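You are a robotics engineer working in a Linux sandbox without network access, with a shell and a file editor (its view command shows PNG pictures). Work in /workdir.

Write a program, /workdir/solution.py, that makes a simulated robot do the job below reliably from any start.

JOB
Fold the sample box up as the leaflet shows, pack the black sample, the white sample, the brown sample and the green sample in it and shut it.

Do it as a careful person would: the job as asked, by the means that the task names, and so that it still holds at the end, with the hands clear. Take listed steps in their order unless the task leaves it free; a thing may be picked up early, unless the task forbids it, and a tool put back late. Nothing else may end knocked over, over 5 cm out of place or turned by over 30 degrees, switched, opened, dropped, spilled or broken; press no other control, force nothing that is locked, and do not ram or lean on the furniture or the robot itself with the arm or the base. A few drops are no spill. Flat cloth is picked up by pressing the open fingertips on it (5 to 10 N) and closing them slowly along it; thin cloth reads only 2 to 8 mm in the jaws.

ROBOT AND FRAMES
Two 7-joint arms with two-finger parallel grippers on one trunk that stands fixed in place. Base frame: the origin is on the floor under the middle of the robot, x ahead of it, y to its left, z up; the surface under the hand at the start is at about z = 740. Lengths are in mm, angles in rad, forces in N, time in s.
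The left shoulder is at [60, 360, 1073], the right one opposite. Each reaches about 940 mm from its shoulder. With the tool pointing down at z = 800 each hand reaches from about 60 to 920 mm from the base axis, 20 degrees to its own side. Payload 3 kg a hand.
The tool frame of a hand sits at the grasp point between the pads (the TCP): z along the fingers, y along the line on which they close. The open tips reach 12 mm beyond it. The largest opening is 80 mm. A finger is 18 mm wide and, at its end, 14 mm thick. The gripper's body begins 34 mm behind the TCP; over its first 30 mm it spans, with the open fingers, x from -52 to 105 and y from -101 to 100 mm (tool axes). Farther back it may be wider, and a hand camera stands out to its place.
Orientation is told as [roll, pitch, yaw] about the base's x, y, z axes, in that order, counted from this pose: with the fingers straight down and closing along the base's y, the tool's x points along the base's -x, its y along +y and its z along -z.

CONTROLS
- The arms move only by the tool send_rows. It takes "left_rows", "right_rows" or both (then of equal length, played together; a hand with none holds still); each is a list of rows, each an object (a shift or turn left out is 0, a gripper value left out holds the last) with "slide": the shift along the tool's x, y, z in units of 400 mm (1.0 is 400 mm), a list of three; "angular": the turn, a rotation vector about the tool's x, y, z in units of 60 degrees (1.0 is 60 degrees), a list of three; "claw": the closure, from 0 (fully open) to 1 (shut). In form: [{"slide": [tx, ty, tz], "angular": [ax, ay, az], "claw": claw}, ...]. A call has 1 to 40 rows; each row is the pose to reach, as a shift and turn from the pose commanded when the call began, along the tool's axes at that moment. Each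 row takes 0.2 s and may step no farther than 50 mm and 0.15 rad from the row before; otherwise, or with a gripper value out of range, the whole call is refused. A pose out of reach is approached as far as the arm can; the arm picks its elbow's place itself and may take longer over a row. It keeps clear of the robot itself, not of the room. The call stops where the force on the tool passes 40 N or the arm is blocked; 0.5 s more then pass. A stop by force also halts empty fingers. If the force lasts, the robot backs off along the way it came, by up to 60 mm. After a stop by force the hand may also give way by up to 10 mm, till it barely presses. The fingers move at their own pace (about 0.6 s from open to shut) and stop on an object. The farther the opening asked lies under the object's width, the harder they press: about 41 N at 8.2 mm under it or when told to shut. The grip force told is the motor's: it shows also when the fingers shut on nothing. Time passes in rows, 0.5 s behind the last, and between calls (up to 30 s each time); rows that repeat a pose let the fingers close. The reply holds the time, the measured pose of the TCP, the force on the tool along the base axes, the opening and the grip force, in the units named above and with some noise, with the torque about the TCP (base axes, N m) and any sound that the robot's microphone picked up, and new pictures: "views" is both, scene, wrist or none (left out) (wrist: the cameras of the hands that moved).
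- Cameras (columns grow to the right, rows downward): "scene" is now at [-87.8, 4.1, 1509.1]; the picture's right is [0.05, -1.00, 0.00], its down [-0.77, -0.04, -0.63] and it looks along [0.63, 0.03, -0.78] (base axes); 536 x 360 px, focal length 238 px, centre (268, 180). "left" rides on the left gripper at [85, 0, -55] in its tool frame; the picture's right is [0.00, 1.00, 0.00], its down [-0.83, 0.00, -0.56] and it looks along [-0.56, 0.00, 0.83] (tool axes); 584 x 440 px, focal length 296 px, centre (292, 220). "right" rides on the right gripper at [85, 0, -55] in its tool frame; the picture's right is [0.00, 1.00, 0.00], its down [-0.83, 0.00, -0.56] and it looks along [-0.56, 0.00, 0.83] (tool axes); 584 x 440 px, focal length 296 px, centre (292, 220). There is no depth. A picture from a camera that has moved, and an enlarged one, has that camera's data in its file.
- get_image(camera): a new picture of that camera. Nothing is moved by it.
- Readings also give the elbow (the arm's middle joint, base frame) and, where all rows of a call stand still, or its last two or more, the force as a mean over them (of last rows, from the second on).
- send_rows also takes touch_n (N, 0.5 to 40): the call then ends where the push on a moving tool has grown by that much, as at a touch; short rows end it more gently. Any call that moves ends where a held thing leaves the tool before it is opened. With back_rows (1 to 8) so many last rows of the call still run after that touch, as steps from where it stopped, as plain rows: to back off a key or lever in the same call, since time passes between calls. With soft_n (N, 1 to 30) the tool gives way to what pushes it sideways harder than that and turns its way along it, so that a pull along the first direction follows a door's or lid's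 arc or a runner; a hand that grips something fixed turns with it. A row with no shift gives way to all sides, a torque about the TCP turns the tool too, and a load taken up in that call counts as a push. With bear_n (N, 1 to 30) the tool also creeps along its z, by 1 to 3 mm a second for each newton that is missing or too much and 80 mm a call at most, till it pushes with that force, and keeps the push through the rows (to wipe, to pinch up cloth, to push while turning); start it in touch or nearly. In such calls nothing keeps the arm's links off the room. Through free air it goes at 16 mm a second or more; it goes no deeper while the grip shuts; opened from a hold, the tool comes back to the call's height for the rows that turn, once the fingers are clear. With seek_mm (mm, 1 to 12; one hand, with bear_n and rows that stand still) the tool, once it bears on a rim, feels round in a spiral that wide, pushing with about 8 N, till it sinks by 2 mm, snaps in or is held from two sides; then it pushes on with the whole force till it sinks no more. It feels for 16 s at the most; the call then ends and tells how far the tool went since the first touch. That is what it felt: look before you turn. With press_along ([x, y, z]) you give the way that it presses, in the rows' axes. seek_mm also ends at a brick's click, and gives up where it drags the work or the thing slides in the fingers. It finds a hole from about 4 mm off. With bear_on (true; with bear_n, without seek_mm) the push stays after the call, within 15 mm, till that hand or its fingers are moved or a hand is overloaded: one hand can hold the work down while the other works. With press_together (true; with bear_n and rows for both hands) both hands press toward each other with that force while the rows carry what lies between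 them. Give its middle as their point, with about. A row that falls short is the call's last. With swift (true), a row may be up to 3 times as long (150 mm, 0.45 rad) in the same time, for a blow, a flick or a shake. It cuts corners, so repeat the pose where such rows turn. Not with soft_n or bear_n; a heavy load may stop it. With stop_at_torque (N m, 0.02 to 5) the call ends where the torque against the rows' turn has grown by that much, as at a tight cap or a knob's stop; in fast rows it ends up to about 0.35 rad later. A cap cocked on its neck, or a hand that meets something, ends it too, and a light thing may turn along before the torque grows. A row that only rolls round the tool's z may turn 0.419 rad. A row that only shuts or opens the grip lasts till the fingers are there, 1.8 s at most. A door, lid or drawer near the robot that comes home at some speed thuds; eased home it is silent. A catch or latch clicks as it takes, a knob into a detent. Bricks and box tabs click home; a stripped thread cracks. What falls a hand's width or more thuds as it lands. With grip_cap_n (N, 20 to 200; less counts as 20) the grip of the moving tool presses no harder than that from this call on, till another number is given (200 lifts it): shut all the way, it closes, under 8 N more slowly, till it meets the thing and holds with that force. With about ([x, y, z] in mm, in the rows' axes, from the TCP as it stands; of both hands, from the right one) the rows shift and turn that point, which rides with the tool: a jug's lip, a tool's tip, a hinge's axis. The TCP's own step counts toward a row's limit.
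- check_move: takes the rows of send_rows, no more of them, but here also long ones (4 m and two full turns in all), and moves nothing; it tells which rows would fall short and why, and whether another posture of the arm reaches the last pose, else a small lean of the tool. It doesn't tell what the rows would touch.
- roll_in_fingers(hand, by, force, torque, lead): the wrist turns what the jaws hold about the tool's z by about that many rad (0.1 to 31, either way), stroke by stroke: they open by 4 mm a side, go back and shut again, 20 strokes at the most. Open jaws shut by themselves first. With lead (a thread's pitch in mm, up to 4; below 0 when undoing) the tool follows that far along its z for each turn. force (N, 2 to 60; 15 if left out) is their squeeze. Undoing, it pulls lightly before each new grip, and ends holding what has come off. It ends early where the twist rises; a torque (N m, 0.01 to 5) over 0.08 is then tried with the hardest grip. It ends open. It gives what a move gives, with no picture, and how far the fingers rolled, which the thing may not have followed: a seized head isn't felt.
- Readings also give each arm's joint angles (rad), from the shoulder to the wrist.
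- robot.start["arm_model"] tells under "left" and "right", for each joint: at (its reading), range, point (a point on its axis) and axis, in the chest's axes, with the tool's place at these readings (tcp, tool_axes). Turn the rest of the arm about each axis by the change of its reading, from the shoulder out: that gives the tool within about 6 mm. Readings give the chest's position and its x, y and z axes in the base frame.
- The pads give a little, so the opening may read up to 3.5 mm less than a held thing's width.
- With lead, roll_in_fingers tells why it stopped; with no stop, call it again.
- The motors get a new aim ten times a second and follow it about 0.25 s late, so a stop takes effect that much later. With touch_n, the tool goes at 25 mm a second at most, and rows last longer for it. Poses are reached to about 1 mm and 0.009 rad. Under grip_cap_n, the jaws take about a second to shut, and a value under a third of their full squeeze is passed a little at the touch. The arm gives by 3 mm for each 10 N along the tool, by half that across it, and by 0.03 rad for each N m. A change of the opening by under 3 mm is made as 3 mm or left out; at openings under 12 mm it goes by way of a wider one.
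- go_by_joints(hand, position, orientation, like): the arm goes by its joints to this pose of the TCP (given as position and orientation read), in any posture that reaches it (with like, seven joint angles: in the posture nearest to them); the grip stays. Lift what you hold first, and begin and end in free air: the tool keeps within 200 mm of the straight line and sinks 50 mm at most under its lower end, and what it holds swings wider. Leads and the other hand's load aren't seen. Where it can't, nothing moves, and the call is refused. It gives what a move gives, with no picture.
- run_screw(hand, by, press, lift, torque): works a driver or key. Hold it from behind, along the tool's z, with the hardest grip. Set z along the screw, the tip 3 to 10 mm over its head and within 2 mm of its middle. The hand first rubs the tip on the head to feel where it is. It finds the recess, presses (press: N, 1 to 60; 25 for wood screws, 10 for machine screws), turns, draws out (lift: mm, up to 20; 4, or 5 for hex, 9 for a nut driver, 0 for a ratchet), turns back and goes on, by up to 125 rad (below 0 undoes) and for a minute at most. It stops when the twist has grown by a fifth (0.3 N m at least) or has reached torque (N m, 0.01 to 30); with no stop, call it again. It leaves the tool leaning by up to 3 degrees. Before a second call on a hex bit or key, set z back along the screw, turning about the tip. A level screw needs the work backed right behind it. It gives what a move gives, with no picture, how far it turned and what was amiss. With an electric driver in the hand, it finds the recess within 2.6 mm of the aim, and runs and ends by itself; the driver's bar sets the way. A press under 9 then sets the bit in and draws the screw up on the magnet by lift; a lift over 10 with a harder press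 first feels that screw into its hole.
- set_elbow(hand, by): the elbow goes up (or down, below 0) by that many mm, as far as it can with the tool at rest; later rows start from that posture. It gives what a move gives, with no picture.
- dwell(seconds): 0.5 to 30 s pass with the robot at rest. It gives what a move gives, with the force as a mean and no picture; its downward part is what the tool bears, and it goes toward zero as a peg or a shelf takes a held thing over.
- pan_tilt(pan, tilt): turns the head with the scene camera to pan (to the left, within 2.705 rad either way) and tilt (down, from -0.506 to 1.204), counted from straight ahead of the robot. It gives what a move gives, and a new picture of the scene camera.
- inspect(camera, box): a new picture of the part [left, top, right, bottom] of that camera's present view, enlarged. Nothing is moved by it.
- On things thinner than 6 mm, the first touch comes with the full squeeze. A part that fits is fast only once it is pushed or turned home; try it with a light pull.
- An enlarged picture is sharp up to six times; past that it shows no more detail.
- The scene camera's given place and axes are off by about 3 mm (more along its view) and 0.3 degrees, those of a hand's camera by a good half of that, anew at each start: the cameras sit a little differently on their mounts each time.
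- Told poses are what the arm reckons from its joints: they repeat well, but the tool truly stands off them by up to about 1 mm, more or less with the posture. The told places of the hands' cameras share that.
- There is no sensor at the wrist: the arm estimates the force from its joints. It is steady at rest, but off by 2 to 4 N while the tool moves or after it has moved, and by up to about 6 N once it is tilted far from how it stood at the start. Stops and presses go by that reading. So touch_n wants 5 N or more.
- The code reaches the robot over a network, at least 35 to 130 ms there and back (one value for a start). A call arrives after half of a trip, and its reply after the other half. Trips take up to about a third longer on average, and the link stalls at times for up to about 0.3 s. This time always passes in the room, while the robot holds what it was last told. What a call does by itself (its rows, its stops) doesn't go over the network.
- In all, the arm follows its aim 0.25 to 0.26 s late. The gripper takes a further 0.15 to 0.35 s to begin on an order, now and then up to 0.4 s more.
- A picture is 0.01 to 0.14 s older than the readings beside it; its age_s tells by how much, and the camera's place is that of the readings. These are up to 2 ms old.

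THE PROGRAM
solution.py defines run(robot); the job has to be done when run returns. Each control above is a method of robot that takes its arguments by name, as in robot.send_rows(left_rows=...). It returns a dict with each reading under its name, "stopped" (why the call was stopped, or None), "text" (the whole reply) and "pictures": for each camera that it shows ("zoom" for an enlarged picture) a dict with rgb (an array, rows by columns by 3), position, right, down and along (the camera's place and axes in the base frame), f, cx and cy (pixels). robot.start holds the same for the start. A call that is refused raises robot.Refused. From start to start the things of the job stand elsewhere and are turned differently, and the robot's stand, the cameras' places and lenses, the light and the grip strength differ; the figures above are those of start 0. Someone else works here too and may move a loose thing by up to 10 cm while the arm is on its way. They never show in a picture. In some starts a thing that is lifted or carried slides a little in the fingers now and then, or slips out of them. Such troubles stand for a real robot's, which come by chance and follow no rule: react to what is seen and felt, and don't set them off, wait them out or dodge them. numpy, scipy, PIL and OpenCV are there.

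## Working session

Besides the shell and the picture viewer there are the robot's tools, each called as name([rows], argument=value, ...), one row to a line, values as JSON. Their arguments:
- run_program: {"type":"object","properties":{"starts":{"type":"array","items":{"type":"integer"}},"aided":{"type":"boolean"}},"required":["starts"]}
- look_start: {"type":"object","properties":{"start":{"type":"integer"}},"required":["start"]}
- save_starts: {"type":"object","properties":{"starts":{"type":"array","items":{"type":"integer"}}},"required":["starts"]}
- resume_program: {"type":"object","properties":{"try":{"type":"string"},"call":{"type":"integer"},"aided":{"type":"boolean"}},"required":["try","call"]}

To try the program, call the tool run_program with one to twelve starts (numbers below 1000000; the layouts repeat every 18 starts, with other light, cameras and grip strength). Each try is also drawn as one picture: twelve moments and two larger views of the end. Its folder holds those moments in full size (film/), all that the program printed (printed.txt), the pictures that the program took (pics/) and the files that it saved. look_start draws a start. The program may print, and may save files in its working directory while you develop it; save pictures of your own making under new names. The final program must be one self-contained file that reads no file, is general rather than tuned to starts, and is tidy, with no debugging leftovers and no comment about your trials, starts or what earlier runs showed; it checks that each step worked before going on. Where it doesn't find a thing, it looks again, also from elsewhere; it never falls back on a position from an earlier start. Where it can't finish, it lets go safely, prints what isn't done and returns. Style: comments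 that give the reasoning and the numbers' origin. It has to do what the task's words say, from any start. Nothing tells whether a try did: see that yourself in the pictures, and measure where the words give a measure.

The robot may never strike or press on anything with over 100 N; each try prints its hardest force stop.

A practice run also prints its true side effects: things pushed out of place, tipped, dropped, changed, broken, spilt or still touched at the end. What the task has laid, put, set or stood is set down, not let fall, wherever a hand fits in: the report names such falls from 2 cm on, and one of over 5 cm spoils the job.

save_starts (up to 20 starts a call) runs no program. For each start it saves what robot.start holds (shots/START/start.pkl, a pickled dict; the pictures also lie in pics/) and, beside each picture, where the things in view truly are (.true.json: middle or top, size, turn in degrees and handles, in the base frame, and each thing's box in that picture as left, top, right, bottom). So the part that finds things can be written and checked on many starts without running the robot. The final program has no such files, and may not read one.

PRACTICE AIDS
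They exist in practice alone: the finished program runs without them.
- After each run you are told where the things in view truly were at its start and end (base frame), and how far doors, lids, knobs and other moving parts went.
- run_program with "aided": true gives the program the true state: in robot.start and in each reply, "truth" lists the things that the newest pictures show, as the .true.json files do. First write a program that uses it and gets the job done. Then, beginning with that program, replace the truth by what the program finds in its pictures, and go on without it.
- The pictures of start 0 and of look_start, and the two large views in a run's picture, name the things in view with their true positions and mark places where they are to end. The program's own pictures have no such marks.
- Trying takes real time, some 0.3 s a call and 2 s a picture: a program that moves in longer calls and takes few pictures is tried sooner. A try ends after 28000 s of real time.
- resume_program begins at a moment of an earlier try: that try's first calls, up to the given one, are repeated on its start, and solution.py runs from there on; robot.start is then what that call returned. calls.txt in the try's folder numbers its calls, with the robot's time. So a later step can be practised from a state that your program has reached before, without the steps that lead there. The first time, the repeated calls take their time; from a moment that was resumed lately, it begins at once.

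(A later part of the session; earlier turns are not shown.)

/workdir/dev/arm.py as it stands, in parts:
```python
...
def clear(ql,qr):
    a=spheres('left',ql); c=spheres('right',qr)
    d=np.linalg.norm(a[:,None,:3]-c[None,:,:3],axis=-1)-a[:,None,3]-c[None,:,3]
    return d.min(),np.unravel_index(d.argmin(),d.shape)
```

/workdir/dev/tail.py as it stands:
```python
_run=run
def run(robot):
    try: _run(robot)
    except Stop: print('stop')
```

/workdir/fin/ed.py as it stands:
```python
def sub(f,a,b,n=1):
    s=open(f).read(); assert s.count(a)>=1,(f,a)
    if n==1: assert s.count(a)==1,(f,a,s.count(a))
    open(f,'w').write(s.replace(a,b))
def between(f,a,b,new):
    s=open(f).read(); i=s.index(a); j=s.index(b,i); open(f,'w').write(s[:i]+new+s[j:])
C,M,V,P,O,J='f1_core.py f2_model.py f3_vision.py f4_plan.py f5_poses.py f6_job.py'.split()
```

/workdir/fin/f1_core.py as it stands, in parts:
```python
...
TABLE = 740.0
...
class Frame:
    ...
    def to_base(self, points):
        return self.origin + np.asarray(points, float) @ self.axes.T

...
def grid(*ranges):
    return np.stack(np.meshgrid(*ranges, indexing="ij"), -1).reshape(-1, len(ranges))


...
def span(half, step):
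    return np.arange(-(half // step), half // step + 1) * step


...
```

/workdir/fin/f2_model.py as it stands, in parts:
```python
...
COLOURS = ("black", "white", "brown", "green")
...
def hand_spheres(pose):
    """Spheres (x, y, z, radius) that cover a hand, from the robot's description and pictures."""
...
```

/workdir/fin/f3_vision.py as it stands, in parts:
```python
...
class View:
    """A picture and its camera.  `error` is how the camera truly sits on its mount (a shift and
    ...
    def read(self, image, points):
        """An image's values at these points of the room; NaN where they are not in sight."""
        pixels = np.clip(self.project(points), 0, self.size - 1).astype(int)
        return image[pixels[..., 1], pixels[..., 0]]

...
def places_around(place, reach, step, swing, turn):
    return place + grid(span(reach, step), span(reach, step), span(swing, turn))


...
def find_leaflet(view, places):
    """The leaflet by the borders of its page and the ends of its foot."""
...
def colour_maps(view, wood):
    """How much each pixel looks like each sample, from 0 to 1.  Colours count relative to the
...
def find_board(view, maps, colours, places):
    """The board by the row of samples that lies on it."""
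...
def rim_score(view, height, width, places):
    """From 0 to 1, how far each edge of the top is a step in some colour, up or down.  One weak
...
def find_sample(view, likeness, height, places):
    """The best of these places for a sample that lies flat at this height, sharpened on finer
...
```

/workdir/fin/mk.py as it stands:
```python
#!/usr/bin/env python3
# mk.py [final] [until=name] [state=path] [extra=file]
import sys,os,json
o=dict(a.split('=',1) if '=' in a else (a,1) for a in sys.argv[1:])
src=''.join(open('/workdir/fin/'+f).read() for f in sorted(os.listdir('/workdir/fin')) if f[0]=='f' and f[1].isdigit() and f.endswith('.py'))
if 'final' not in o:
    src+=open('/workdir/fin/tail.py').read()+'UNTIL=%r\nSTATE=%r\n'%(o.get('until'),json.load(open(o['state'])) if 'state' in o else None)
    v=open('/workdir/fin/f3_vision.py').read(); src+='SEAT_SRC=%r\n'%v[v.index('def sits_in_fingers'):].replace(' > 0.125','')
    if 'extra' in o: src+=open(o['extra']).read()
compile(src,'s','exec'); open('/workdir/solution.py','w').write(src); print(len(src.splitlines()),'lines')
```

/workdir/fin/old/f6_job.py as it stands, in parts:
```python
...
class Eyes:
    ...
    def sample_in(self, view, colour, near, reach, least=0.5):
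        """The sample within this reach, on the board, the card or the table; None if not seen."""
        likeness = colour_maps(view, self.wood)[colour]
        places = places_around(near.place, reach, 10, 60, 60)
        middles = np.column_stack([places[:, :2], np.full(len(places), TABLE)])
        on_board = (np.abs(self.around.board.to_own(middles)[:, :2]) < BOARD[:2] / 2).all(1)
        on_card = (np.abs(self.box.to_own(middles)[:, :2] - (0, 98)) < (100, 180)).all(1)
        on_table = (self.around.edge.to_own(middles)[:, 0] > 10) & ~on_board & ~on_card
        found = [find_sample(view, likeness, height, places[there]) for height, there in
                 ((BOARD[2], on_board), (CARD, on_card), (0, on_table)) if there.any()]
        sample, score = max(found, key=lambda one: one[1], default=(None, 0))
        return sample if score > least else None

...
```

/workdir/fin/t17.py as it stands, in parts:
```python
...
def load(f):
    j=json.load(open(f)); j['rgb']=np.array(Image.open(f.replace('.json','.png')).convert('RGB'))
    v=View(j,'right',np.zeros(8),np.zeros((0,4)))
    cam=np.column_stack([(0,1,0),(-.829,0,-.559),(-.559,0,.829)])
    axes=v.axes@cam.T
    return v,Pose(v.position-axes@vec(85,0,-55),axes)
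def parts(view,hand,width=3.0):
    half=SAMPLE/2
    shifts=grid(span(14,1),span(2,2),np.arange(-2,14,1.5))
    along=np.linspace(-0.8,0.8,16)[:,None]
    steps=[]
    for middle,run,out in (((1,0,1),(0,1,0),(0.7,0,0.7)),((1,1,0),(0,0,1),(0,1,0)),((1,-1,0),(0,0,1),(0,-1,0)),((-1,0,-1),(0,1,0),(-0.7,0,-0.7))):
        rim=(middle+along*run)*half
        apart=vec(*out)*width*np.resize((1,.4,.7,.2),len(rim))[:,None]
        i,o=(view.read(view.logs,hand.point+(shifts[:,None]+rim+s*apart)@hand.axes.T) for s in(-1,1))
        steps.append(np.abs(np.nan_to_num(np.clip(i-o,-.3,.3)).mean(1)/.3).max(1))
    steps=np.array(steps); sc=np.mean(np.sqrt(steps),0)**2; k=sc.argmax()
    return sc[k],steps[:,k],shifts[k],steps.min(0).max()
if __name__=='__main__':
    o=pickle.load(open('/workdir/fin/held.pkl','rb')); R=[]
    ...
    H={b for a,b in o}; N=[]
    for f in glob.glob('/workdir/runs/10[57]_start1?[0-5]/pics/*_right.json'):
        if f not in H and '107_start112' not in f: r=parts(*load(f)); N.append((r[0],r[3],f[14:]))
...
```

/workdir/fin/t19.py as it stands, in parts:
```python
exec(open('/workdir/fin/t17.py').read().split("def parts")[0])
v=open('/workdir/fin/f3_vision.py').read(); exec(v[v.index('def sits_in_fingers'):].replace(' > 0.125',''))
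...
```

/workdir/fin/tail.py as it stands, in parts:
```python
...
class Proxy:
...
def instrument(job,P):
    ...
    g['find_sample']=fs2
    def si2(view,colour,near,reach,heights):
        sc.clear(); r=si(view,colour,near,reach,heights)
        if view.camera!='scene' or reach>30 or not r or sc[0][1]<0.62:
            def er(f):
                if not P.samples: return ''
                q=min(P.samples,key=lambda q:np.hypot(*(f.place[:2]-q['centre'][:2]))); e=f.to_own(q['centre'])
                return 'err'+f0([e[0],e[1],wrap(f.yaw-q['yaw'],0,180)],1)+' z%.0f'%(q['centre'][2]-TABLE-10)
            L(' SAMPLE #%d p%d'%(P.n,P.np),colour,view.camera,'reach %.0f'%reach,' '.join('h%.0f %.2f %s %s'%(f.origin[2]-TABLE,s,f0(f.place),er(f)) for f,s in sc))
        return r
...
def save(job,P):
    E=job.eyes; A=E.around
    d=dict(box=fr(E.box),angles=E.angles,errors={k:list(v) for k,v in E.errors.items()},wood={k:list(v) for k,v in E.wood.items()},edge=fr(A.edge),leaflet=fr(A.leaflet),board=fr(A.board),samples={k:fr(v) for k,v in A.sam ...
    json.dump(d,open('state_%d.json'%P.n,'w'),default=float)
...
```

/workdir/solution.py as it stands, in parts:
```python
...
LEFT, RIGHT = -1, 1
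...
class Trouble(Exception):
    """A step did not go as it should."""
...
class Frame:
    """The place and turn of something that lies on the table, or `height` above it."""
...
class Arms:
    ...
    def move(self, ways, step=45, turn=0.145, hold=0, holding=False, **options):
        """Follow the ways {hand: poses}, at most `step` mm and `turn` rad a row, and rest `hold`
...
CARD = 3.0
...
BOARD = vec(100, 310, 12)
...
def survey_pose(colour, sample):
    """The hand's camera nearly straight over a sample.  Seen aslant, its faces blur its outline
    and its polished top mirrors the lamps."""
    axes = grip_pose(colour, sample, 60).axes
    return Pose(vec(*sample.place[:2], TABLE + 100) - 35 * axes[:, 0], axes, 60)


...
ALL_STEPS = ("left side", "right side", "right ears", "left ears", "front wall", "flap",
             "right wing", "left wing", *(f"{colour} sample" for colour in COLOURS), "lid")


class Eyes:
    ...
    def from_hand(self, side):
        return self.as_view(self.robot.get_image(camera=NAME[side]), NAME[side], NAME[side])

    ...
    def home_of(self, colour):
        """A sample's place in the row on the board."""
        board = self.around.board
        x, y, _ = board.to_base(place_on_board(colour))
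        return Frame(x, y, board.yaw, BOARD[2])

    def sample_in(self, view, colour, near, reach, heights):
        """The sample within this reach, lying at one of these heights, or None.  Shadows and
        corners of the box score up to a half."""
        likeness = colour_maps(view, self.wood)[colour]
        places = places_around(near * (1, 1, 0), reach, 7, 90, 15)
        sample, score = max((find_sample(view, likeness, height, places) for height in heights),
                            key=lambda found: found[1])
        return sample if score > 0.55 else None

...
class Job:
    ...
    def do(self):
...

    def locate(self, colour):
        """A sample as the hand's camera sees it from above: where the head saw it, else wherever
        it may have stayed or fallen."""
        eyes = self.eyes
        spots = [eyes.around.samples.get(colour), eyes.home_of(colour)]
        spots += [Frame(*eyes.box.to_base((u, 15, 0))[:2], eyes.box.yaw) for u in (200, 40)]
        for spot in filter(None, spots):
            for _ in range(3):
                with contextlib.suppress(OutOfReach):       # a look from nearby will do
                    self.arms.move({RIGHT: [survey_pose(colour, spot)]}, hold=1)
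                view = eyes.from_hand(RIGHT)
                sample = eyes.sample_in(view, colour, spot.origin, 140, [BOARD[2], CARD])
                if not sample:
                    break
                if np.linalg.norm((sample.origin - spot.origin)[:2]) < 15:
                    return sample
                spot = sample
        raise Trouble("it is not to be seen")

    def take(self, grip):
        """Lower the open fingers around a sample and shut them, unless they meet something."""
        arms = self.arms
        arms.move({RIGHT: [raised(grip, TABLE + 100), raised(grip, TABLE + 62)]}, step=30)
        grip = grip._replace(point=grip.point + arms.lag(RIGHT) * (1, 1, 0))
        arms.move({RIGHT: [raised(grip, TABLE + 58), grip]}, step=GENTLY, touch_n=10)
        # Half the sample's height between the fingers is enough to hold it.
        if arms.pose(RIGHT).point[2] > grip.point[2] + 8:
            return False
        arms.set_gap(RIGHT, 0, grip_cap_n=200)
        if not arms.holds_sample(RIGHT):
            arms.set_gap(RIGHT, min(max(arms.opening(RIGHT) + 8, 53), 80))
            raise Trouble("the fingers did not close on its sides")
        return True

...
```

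View /workdir/pics/ends.png

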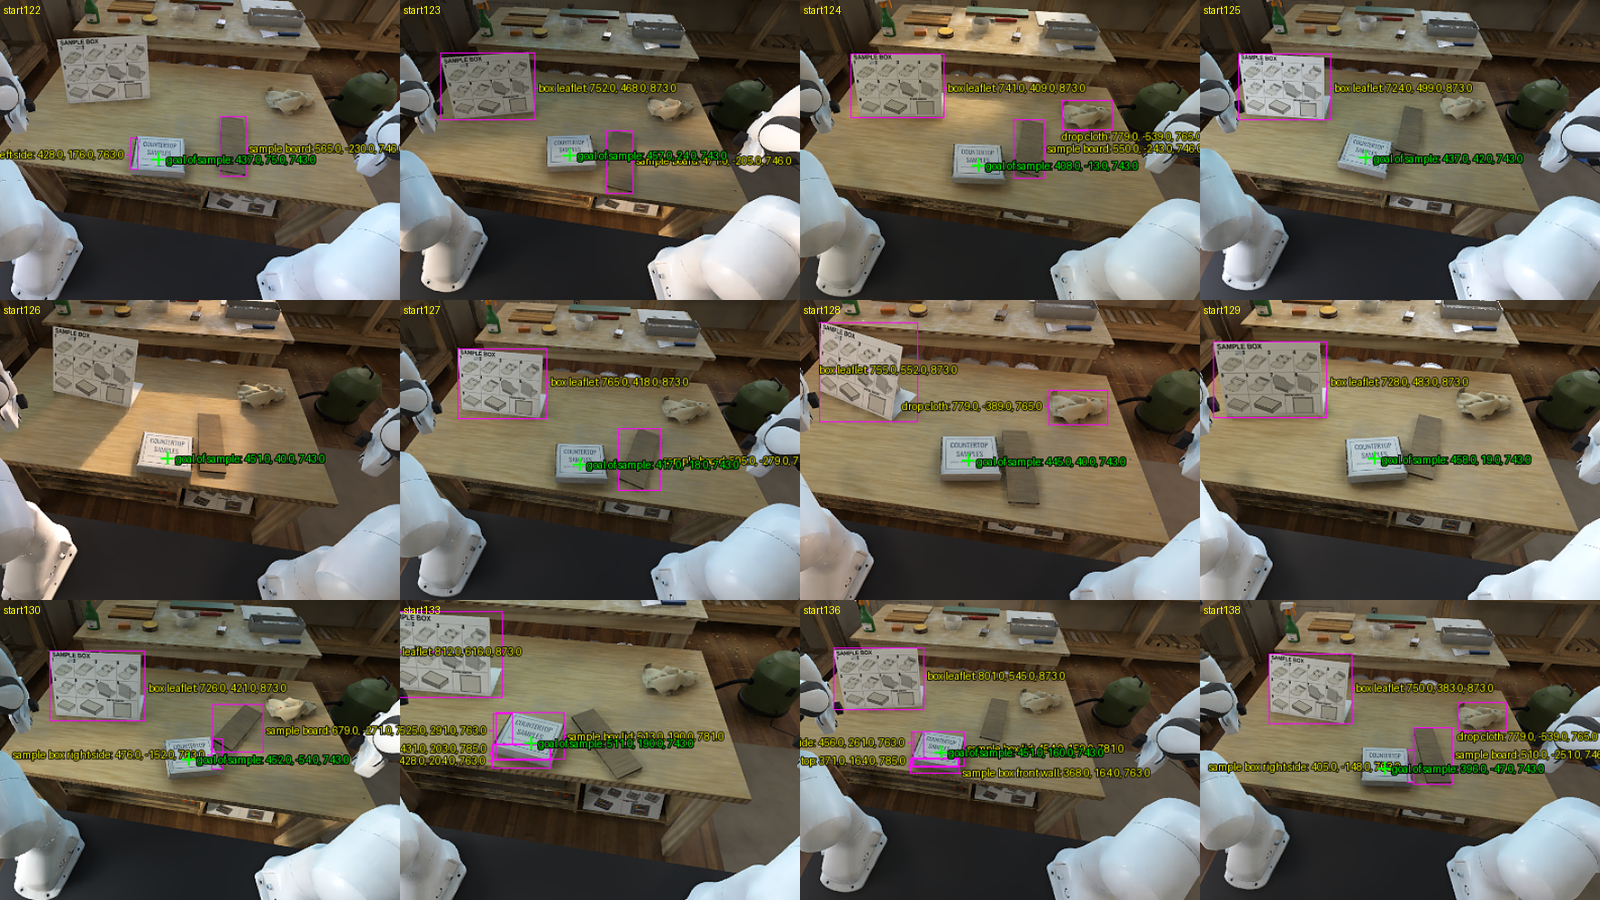

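View /workdir/pics/m126.png

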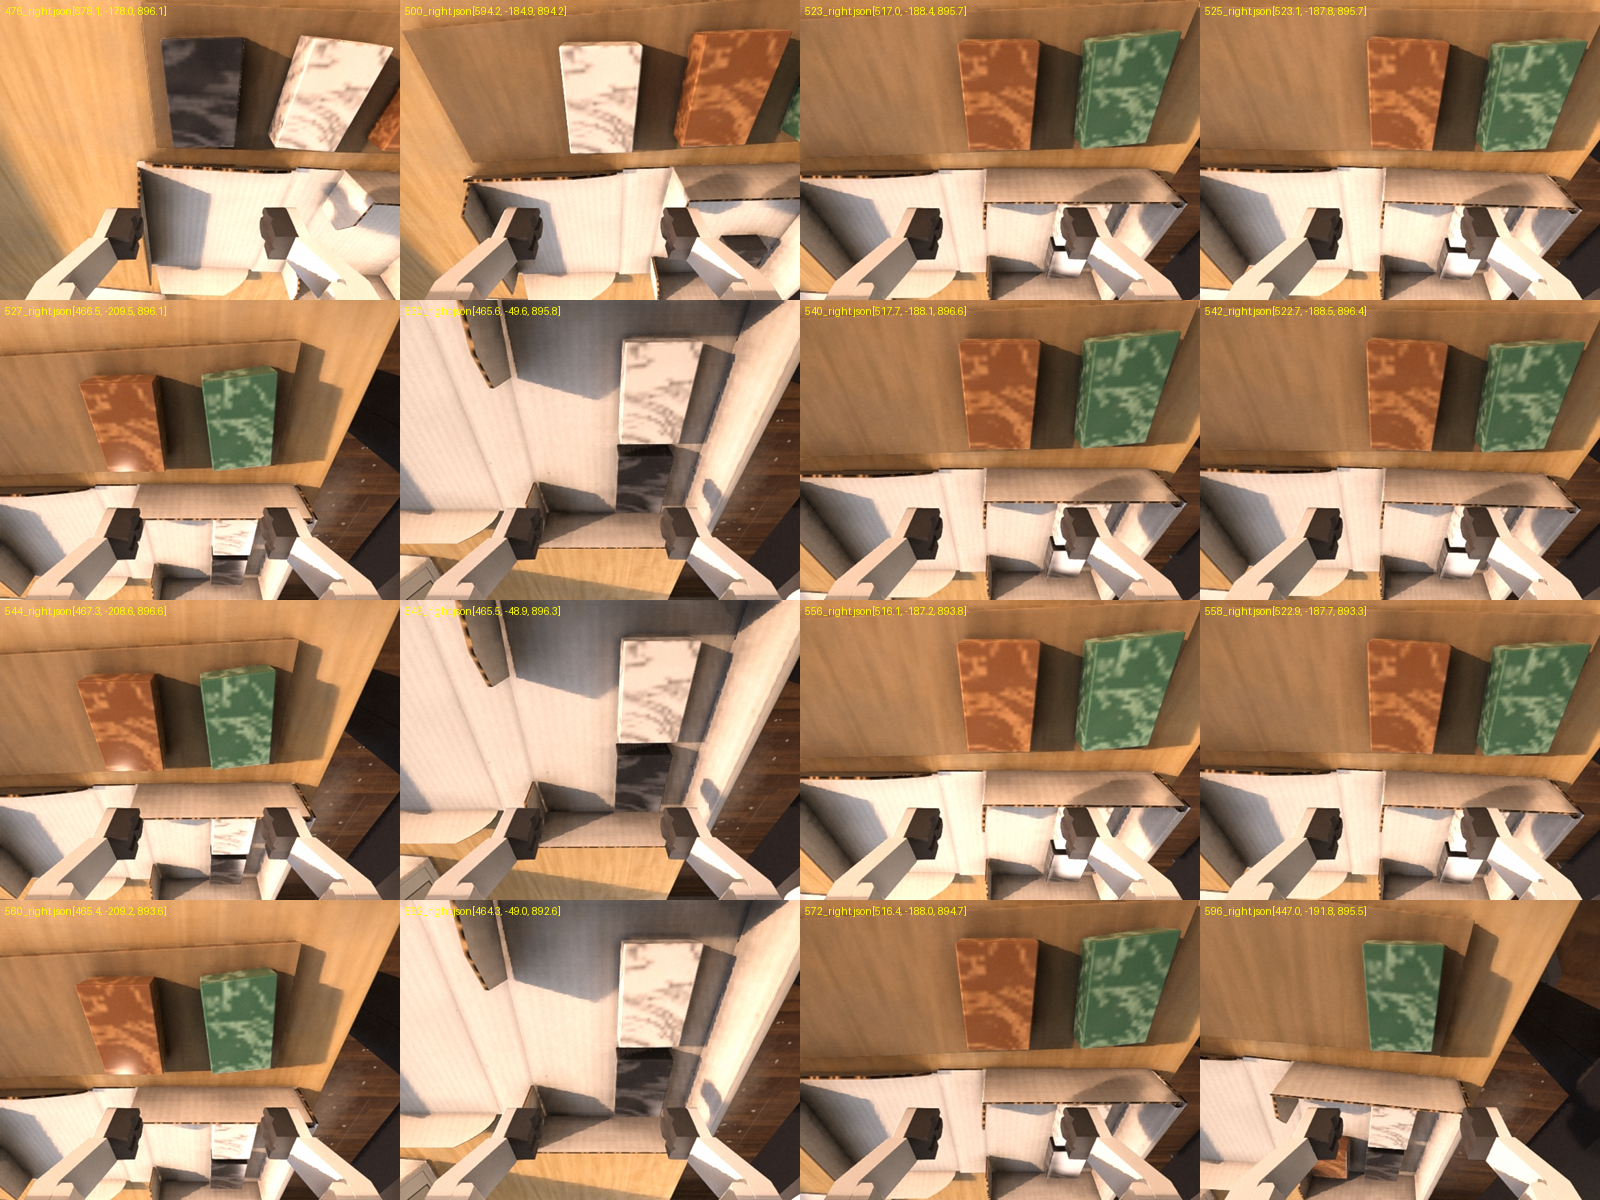

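```bash
cd /workdir/fin; cat > t20.py <<'E'
import os
exec(open('/workdir/fin/t17.py').read().split("def parts")[0])
from multiprocessing import Pool
def num(s): return int(os.path.basename(s).split('_')[0])
def view_of(f):
    v,h=load(f); j=json.load(open(f)); j['rgb']=np.array(Image.open(f.replace('.json','.png')).convert('RGB'))
    return View(j,'right',np.zeros(8),hand_spheres(h._replace(gap=60))+(0,0,0,3)),h
def ramp(value,none,full): return np.clip((value-none)/(full-none),0,1)
def one(d):
    fs=sorted(glob.glob(d+'/pics/*_right.json'),key=num)
    fs=[f for f in fs if num(f)>0]
    v,h=load(fs[0]); j=json.load(open(fs[0])); j['rgb']=np.array(Image.open(fs[0].replace('.json','.png')).convert('RGB'))
    v=View(j,'right',np.zeros(8),hand_spheres(h._replace(gap=0))+(0,0,0,3))
    wood={'right':np.nanmedian(v.read(v.logs,grid(np.arange(290,800,10),np.arange(-400,600,10),[TABLE])),0)}
    S=[]
    for f in fs:
        z=json.load(open(f))['position'][2]-740
        if 145<z<168 and num(f)>0.6*num(fs[-1]):
            v,h=view_of(f)
            if abs(h.axes[2,2])>0.95: S.append((f,v,h))
    out=[]
    for f,v,h in S:
        near=h.point+35*h.axes[:,0]; maps=colour_maps(v,wood)
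        pl=places_around(near*(1,1,0),14,7,90,15)
        r={c:find_sample(v,maps[c],12,pl) for c in COLOURS}
        c=max(r,key=lambda c:r[c][1]); s,sc=r[c]
        top=s.to_base(grid(span(28,2),span(16,2),[20]))
        L=v.read(v.logs,top)-wood['right']; m=np.nanmedian(L,0)
        out.append((f[14:],c,round(float(sc),2),round(float(np.nanmean(v.read(maps[c],top))),2),round(float(rim_score(v,12,3.5,s.place[None])[0]),2),m,s.place,wood['right']))
    return out
if __name__=='__main__':
    D=sorted(glob.glob('/workdir/runs/10[157]_start*')+glob.glob('/workdir/runs/112_start*'))
    with Pool(4) as p: R=sum(p.map(one,D),[])
    pickle.dump(R,open('/workdir/fin/surv.pkl','wb'))
    for c in COLOURS:
        Q=sorted((r for r in R if r[1]==c),key=lambda r:r[2]); print(c,len(Q),'median',Q[len(Q)//2][2])
        for r in Q[:7]: m=r[5]; print('  ',r[0],r[2],'like',r[3],'rim',r[4],'g %.2f r-g %.2f b-g %.2f'%(m[1],m[0]-m[1],m[2]-m[1]))
E
time python3 t20.py 2>&1 | grep -v Warn
```

```text
black 54 median 0.78
   105_start108/pics/365_right.json 0.0 like 0.0 rim 0.03 g 0.01 r-g -0.02 b-g 0.02
   112_start126/pics/379_right.json 0.0 like 0.0 rim 0.02 g 0.36 r-g 0.08 b-g -0.11
   107_start120/pics/453_right.json 0.58 like 0.91 rim 0.63 g -1.53 r-g -0.19 b-g 0.33
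   107_start115/pics/454_right.json 0.63 like 0.69 rim 0.88 g -1.08 r-g -0.23 b-g 0.19
   105_start104/pics/468_right.json 0.65 like 1.0 rim 0.65 g -1.14 r-g -0.14 b-g 0.31
   101_start67/pics/462_right.json 0.68 like 1.0 rim 0.68 g -1.05 r-g -0.12 b-g 0.29
   112_start128/pics/409_right.json 0.68 like 1.0 rim 0.68 g -1.18 r-g -0.14 b-g 0.29
white 138 median 0.2
   107_start112/pics/285_right.json 0.0 like 0.0 rim 0.07 g -0.39 r-g -0.09 b-g 0.02
   105_start106/pics/297_right.json 0.06 like 0.31 rim 0.18 g 0.06 r-g 0.01 b-g -0.03
   107_start114/pics/347_right.json 0.06 like 0.37 rim 0.16 g 0.32 r-g -0.18 b-g 0.15
   101_start75/pics/337_right.json 0.07 like 0.91 rim 0.1 g 0.36 r-g -0.17 b-g 0.24
   107_start115/pics/378_right.json 0.07 like 0.34 rim 0.22 g 0.47 r-g -0.26 b-g 0.15
   105_start103/pics/334_right.json 0.08 like 0.77 rim 0.11 g 0.36 r-g -0.21 b-g 0.28
   101_start69/pics/311_right.json 0.09 like 0.87 rim 0.11 g 0.40 r-g -0.07 b-g 0.21
brown 65 median 0.77
   101_start72/pics/359_right.json 0.0 like 0.0 rim 0.04 g 0.08 r-g -0.04 b-g -0.02
   112_start130/pics/306_right.json 0.0 like 0.01 rim 0.11 g -0.25 r-g -0.02 b-g -0.03
   101_start66/pics/334_right.json 0.01 like 0.05 rim 0.1 g 0.01 r-g 0.02 b-g -0.08
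   107_start120/pics/329_right.json 0.01 like 0.05 rim 0.14 g -0.11 r-g 0.01 b-g -0.02
   105_start102/pics/349_right.json 0.02 like 0.1 rim 0.14 g -0.17 r-g 0.02 b-g -0.06
   105_start106/pics/316_right.json 0.02 like 0.06 rim 0.23 g -0.08 r-g 0.02 b-g -0.06
   105_start109/pics/296_right.json 0.02 like 0.16 rim 0.16 g -0.09 r-g 0.03 b-g -0.10
green 55 median 0.86
   112_start126/pics/544_right.json 0.33 like 0.9 rim 0.38 g -0.10 r-g -0.46 b-g -0.03
   112_start126/pics/527_right.json 0.35 like 0.92 rim 0.4 g -0.13 r-g -0.47 b-g -0.03
   112_start126/pics/560_right.json 0.41 like 0.95 rim 0.43 g -0.10 r-g -0.47 b-g -0.03
   105_start104/pics/530_right.json 0.74 like 1.0 rim 0.74 g -0.57 r-g -0.55 b-g 0.10
   105_start100/pics/537_right.json 0.81 like 1.0 rim 0.81 g -0.50 r-g -0.51 b-g 0.06
   105_start101/pics/472_right.json 0.81 like 1.0 rim 0.81 g -0.46 r-g -0.55 b-g 0.11
   105_start106/pics/462_right.json 0.81 like 0.99 rim 0.82 g -0.40 r-g -0.47 b-g 0.10
real	0m47.844s
user	1m30.872s
sys	0m1.165s
```

```bash
cd /workdir/fin; python3 - <<'E'
import pickle,numpy as np
R=pickle.load(open('surv.pkl','rb'))
for c in ('black','white','brown','green'):
    Q=sorted((r for r in R if r[1]==c and r[4]>0.5 and r[2]>0.3),key=lambda r:r[2]); M=np.array([r[5] for r in Q])
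    print(c,len(Q),'g',np.percentile(M[:,1],[0,10,50,90,100]).round(2),'r-g',np.percentile(M[:,0]-M[:,1],[0,10,50,90,100]).round(2),'b-g',np.percentile(M[:,2]-M[:,1],[0,10,50,90,100]).round(2))
    for r in Q[:(12 if c=='brown' else 4)]: m=r[5]; print('  ',r[0][:22],r[2],'like',r[3],'rim',r[4],'g %.2f r-g %.2f b-g %.2f'%(m[1],m[0]-m[1],m[2]-m[1]))
E
```

```text
black 52 g [-1.59 -1.37 -1.18 -1.07 -0.82] r-g [-0.23 -0.17 -0.13 -0.1  -0.04] b-g [0.19 0.25 0.29 0.33 0.35]
   107_start120/pics/453_ 0.58 like 0.91 rim 0.63 g -1.53 r-g -0.19 b-g 0.33
   107_start115/pics/454_ 0.63 like 0.69 rim 0.88 g -1.08 r-g -0.23 b-g 0.19
   105_start104/pics/468_ 0.65 like 1.0 rim 0.65 g -1.14 r-g -0.14 b-g 0.31
   101_start67/pics/462_r 0.68 like 1.0 rim 0.68 g -1.05 r-g -0.12 b-g 0.29
white 46 g [-0.1   0.06  0.21  0.35  0.58] r-g [-0.21 -0.17 -0.14 -0.12 -0.09] b-g [0.14 0.23 0.26 0.29 0.32]
   107_start115/pics/475_ 0.44 like 0.44 rim 0.99 g 0.44 r-g -0.21 b-g 0.14
   107_start114/pics/454_ 0.66 like 0.66 rim 0.98 g 0.29 r-g -0.17 b-g 0.16
   112_start126/pics/500_ 0.79 like 0.79 rim 0.99 g 0.58 r-g -0.10 b-g 0.18
   105_start104/pics/489_ 0.9 like 1.0 rim 0.9 g 0.36 r-g -0.14 b-g 0.26
brown 54 g [-0.98 -0.81 -0.67 -0.35 -0.25] r-g [0.16 0.19 0.21 0.32 0.33] b-g [-0.33 -0.23 -0.12 -0.09 -0.04]
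   112_start126/pics/556_ 0.42 like 0.62 rim 0.63 g -0.25 r-g 0.32 b-g -0.23
   112_start126/pics/525_ 0.46 like 0.68 rim 0.65 g -0.29 r-g 0.33 b-g -0.22
   112_start126/pics/523_ 0.47 like 0.72 rim 0.64 g -0.32 r-g 0.33 b-g -0.23
   112_start126/pics/540_ 0.47 like 0.75 rim 0.61 g -0.35 r-g 0.33 b-g -0.23
   112_start126/pics/572_ 0.47 like 0.79 rim 0.58 g -0.36 r-g 0.32 b-g -0.24
   112_start126/pics/542_ 0.5 like 0.77 rim 0.63 g -0.35 r-g 0.32 b-g -0.23
   112_start126/pics/558_ 0.5 like 0.73 rim 0.65 g -0.33 r-g 0.33 b-g -0.22
   112_start133/pics/543_ 0.59 like 0.78 rim 0.76 g -0.34 r-g 0.21 b-g -0.33
   107_start116/pics/464_ 0.64 like 0.98 rim 0.65 g -0.60 r-g 0.22 b-g -0.10
   112_start129/pics/465_ 0.69 like 1.0 rim 0.7 g -0.63 r-g 0.21 b-g -0.11
   105_start107/pics/453_ 0.7 like 1.0 rim 0.7 g -0.58 r-g 0.21 b-g -0.12
   107_start115/pics/495_ 0.7 like 0.89 rim 0.77 g -0.45 r-g 0.16 b-g -0.23
green 52 g [-0.67 -0.57 -0.51 -0.38 -0.13] r-g [-0.62 -0.59 -0.52 -0.48 -0.45] b-g [-0.13  0.05  0.08  0.11  0.15]
   105_start104/pics/530_ 0.74 like 1.0 rim 0.74 g -0.57 r-g -0.55 b-g 0.10
   105_start100/pics/537_ 0.81 like 1.0 rim 0.81 g -0.50 r-g -0.51 b-g 0.06
   105_start101/pics/472_ 0.81 like 1.0 rim 0.81 g -0.46 r-g -0.55 b-g 0.11
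   105_start106/pics/462_ 0.81 like 0.99 rim 0.82 g -0.40 r-g -0.47 b-g 0.10
```

```bash
cd /workdir/fin; ls /workdir/runs/112_start126/pics | head -12 | tr '\n' ' '; cat > t21.py <<'E'
import os
exec(open('/workdir/fin/t17.py').read().split("def parts")[0])
from multiprocessing import Pool
def num(s): return int(os.path.basename(s).split('_')[0])
def one(d):
    f=sorted(glob.glob(d+'/pics/*zoom*.json'),key=num)[0]
    j=json.load(open(f)); j['rgb']=np.array(Image.open(f.replace('.json','.png')).convert('RGB'))
    v=View(j,'scene',np.zeros(8),np.zeros((0,4)))
    wood={'scene':np.nanmedian(v.read(v.logs,grid(np.arange(290,800,10),np.arange(-400,600,10),[TABLE])),0)}
    pl=grid(np.arange(280,920,16),span(600,16),np.arange(-180,180,8)); M=colour_maps(v,wood)
    b,s=find_board(v,M,COLOURS,pl)
    far=pl[np.hypot(*(pl[:,:2]-b.place[:2]).T)>250]
    _,s2=find_board(v,M,COLOURS,far)
    lf,ls=find_leaflet(v,grid(np.arange(450,1100,16),np.arange(-600,900,16),span(45,5)-90))
    return round(s,2),round(s2,2),round(ls,2),d[14:]
with Pool(4) as p: R=p.map(one,sorted(glob.glob('/workdir/runs/10[157]_start*')+glob.glob('/workdir/runs/112_start*')))
print(len(R),sorted(R)[:6]); print('false',sorted(r[1] for r in R)[-5:]); print('leaflet',sorted((r[2],r[3]) for r in R)[:4])
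E
time python3 t21.py 2>&1 | tail -4
```

```text
000_left.json 000_left.png 000_right.json 000_right.png 000_scene.json 000_scene.png 006_scene.json 006_scene.png 007_zoom.json 007_zoom.png 008_zoom.json 008_zoom.png 46 [(0.71, 0.46, 0.6, '105_start100'), (0.87, 0.49, 0.61, '107_start118'), (0.87, 0.49, 0.63, '112_start136'), (0.92, 0.47, 0.48, '107_start117'), (0.95, 0.47, 0.36, '101_start77'), (0.96, 0.5, 0.49, '105_start104')]
false [0.5, 0.5, 0.52, 0.53, 0.55]
leaflet [(0.35, '107_start113'), (0.35, '107_start116'), (0.36, '101_start77'), (0.4, '107_start121')]
real	0m25.880s
user	0m42.188s
sys	0m7.932s
```

```bash
cd /workdir/fin; python3 - <<'E'
import sys; sys.path.insert(0,'/workdir/fin')
from ed import *
between(J,"    def locate(self, colour):","    def take(self, grip):",'''    def locate(self, colour):
        """A sample as the hand's camera sees it from above: where the head saw it, else wherever
        it may have stayed or fallen.  A patch of sun can take its score down to 0.4, so in the end
        a faint likeness will do where it is expected."""
        eyes = self.eyes
        expected = list(filter(None, (eyes.around.samples.get(colour), eyes.home_of(colour))))
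        on_the_way = [Frame(*eyes.box.to_base((u, 15, 0))[:2], eyes.box.yaw) for u in (200, 40)]
        for spots, reach, least in ((expected + on_the_way, 140, SURE), (expected, 21, 0.3)):
            for spot in spots:
                sample = self.survey(colour, spot, reach, least)
                if sample:
                    return sample
        raise Trouble("it is not to be seen")

    def survey(self, colour, spot, reach, least):
        """Look for a sample about this spot, and again until the camera is right above it."""
        for _ in range(3):
            with contextlib.suppress(OutOfReach):       # a look from nearby will do
                self.arms.move({RIGHT: [survey_pose(colour, spot)]}, hold=1)
            view = self.eyes.from_hand(RIGHT)
            sample = self.eyes.sample_in(view, colour, spot.origin, reach, [BOARD[2], CARD], least)
            if not sample or np.linalg.norm((sample.origin - spot.origin)[:2]) < 15:
                return sample
            spot = sample
        return None

''')
sub(J,'''    def sample_in(self, view, colour, near, reach, heights):
        """The sample within this reach, lying at one of these heights, or None.  Shadows and
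        corners of the box score up to a half."""
''','''    def sample_in(self, view, colour, near, reach, heights, least=SURE):
        """The sample within this reach, lying at one of these heights, or None."""
''')
sub(J,"return sample if score > 0.55 else None","return sample if score > least else None")
sub(J,'''for colour in COLOURS), "lid")
''','''for colour in COLOURS), "lid")
SURE = 0.55             # a sample's score; shadows and corners of the box get up to a half
''')
s=open('tail.py').read()
s=s.replace("def si2(view,colour,near,reach,heights):\n        sc.clear(); r=si(view,colour,near,reach,heights)","def si2(view,colour,near,reach,heights,least=SURE):\n        sc.clear(); r=si(view,colour,near,reach,heights,least)")
open('tail.py','w').write(s)
import glob,json,os
from PIL import Image
fs=sorted(glob.glob('/workdir/runs/112_start138/pics/*_right.json'),key=lambda s:int(os.path.basename(s).split('_')[0]))
sel=[f for f in fs if abs(json.load(open(f))['position'][2]-865.5)<5][-13:][3:7]
W=Image.new('RGB',(4*300,226))
for i,f in enumerate(sel): W.paste(Image.open(f.replace('.json','.png')).convert('RGB').resize((300,226)),(i*300,0))
W.save('/workdir/pics/m138.png'); print(sel)
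E
./mk.py final; python3 lint.py; awk 'length>100' /workdir/solution.py
cat > xs/faint.py <<'E'
def CUSTOM(job,P):
    sv=job.survey
    def sv2(c,spot,reach,least): return sv(c,spot,reach,2 if least>0.5 and c in('brown','black') else least)
    job.survey=sv2
    job.do()
E
./mk.py extra=xs/faint.py
```

```text
['/workdir/runs/112_start138/pics/465_right.json', '/workdir/runs/112_start138/pics/467_right.json', '/workdir/runs/112_start138/pics/490_right.json', '/workdir/runs/112_start138/pics/510_right.json']
2061 lines
unused run
undefined set()
2212 lines
```

View /workdir/pics/m138.png

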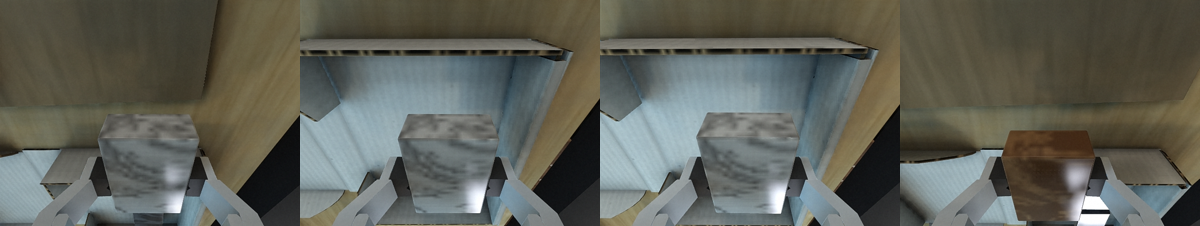

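run_program(starts=[126], aided=true)

```text
start 126: the program ran to its end; ended at 856 s after 491 calls; force stops 0; side effects: none; picture: runs/113_start126/film.png
truly, at the start (base frame, mm): sample box middle [507.0, 115.0, 741.0], turned 32.0 degrees; sample middle [674.0, -132.0, 762.0], turned 96.0 degrees; sample box inside top [506.0, 116.0, 743.0], turned 32.0 degrees; sample middle [596.0, -136.0, 762.0], turned 89.0 degrees; sample middle [518.0, -140.0, 762.0], turned 91.0 degrees; sample middle [440.0, -144.0, 762.0], turned 98.0 degrees; sample board middle [557.0, -138.0, 746.0], turned 93.0 degrees; sample box right back ear middle [557.0, 267.0, 741.0], turned to 0.0 degrees (shut 90.0, open 0.0); sample box right side middle [611.0, 180.0, 741.0], turned to 0.0 degrees (shut 90.0, open 0.0); sample box left front ear middle [458.0, -40.0, 741.0], turned to 0.0 degrees (shut 90.0, open 0.0); sample box back wall middle [452.0, 202.0, 741.0], turned to -0.0 degrees (shut 90.0, open 0.0); sample box inner wall middle [587.0, -15.0, 741.0], turned to -0.0 degrees (shut 90.0, open 0.0); sample box right lid wing middle [495.0, 348.0, 741.0], turned to 0.0 degrees (shut 90.0, open 0.0); sample box wall top middle [574.0, 6.0, 741.0], turned to -0.0 degrees (shut 90.0, open 0.0); sample box lid middle [400.0, 286.0, 741.0], turned to -0.0 degrees (shut 90.0, open 0.0); sample box right front ear middle [667.0, 90.0, 741.0], turned to -0.0 degrees (shut 90.0, open 0.0)
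truly, at the end (base frame, mm): sample box inside top [453.0, 36.0, 743.0], turned -89.0 degrees
truly, parts that move: sample box right back ear turns from 90 (shut) to 0 (open) degrees: 0 at the start, -21.9 to 150.1 on the way, 90.1 at the end; sample box right side turns from 90 (shut) to 0 (open) degrees: 0 at the start, 0 to 143.8 on the way, 88.7 at the end; sample box left front ear turns from 90 (shut) to 0 (open) degrees: 0 at the start, -18.6 to 145.8 on the way, 89.6 at the end; sample box back wall turns from 90 (shut) to 0 (open) degrees: -0 at the start, -1 to 90.6 on the way, 90.6 at the end; sample box inner wall turns from 90 (shut) to 0 (open) degrees: -0 at the start, -0 to 108.8 on the way, 98.1 at the end; sample box right lid wing turns from 90 (shut) to 0 (open) degrees: 0 at the start, 0 to 97.7 on the way, 86.6 at the end; sample box wall top turns from 90 (shut) to 0 (open) degrees: -0 at the start, -0 to 98.8 on the way, 80.8 at the end; sample box lid turns from 90 (shut) to 0 (open) degrees: -0 at the start, -0 to 92 on the way, 92 at the end
```

```bash
cd /workdir/fin; grep "SAMPLE.*right\|END" /workdir/runs/113_start126/log.txt | cut -c1-130; ./mk.py final; python3 lint.py; cp /workdir/solution.py old/final_v4.py
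```

```text
 SAMPLE #362 p96 black right reach 140 h12 0.81 (672,-132,-85) err(0.2,1.7,-1.0) z12 h3 0.70 (673,-130,95) err(-2.1,-0.8,-1.0) z12
 SAMPLE #364 p97 black right reach 140 h12 0.77 (672,-132,-84) err(-0.1,1.7,0.0) z12 h3 0.65 (673,-131,96) err(-1.0,-0.9,0.0) z12
 SAMPLE #366 p98 black right reach 140 h12 0.10 (347,-135,93) err(-13.5,-92.0,-5.0) z12 h3 0.13 (339,-137,92) err(-10.6,-100.7,-6.
 SAMPLE #368 p99 black right reach 140 h12 0.16 (494,88,-44) err(175.4,-147.7,45.0) z12 h3 0.17 (494,99,-51) err(200.7,-131.3,38.0
 SAMPLE #370 p100 black right reach 21 h12 0.87 (673,-132,-85) err(0.1,1.0,-1.0) z12 h3 0.74 (674,-130,-85) err(2.1,0.1,-1.0) z12
 SAMPLE #396 p111 white right reach 140 h12 0.90 (595,-136,-93) err(-0.4,0.7,-2.0) z12 h3 0.61 (595,-131,-90) err(5.0,0.7,1.0) z12
 SAMPLE #419 p119 brown right reach 140 h12 0.42 (518,-142,90) err(1.7,-0.3,-1.0) z12 h3 0.46 (516,-140,-90) err(0.2,1.6,-1.0) z12
 SAMPLE #421 p120 brown right reach 140 h12 0.37 (517,-142,91) err(2.0,-0.6,0.0) z12 h3 0.42 (517,-140,90) err(-0.3,-1.3,-1.0) z12
 SAMPLE #423 p121 brown right reach 140 h12 0.40 (504,-159,-37) err(-0.1,23.3,52.0) z12 h3 0.36 (510,-155,-30) err(-1.2,17.1,59.0)
 SAMPLE #425 p122 brown right reach 140 h12 0.32 (322,88,93) err(-15.7,-109.7,2.0) z3 h3 0.17 (324,97,-66) err(61.6,91.1,23.0) z3
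 SAMPLE #427 p123 brown right reach 21 h12 0.48 (517,-142,-89) err(-1.6,1.0,0.0) z12 h3 0.53 (516,-140,-92) err(0.2,1.6,-3.0) z12
 SAMPLE #450 p131 green right reach 140 h12 0.89 (439,-144,-82) err(0.5,1.3,0.0) z12 h3 0.77 (439,-144,98) err(-0.0,-0.6,0.0) z12
END #491 t=856 real=1030 ['black sample', 'brown sample', 'flap', 'front wall', 'green sample', 'left ears', 'left side', 'left wi
2061 lines
unused run
undefined set()
```

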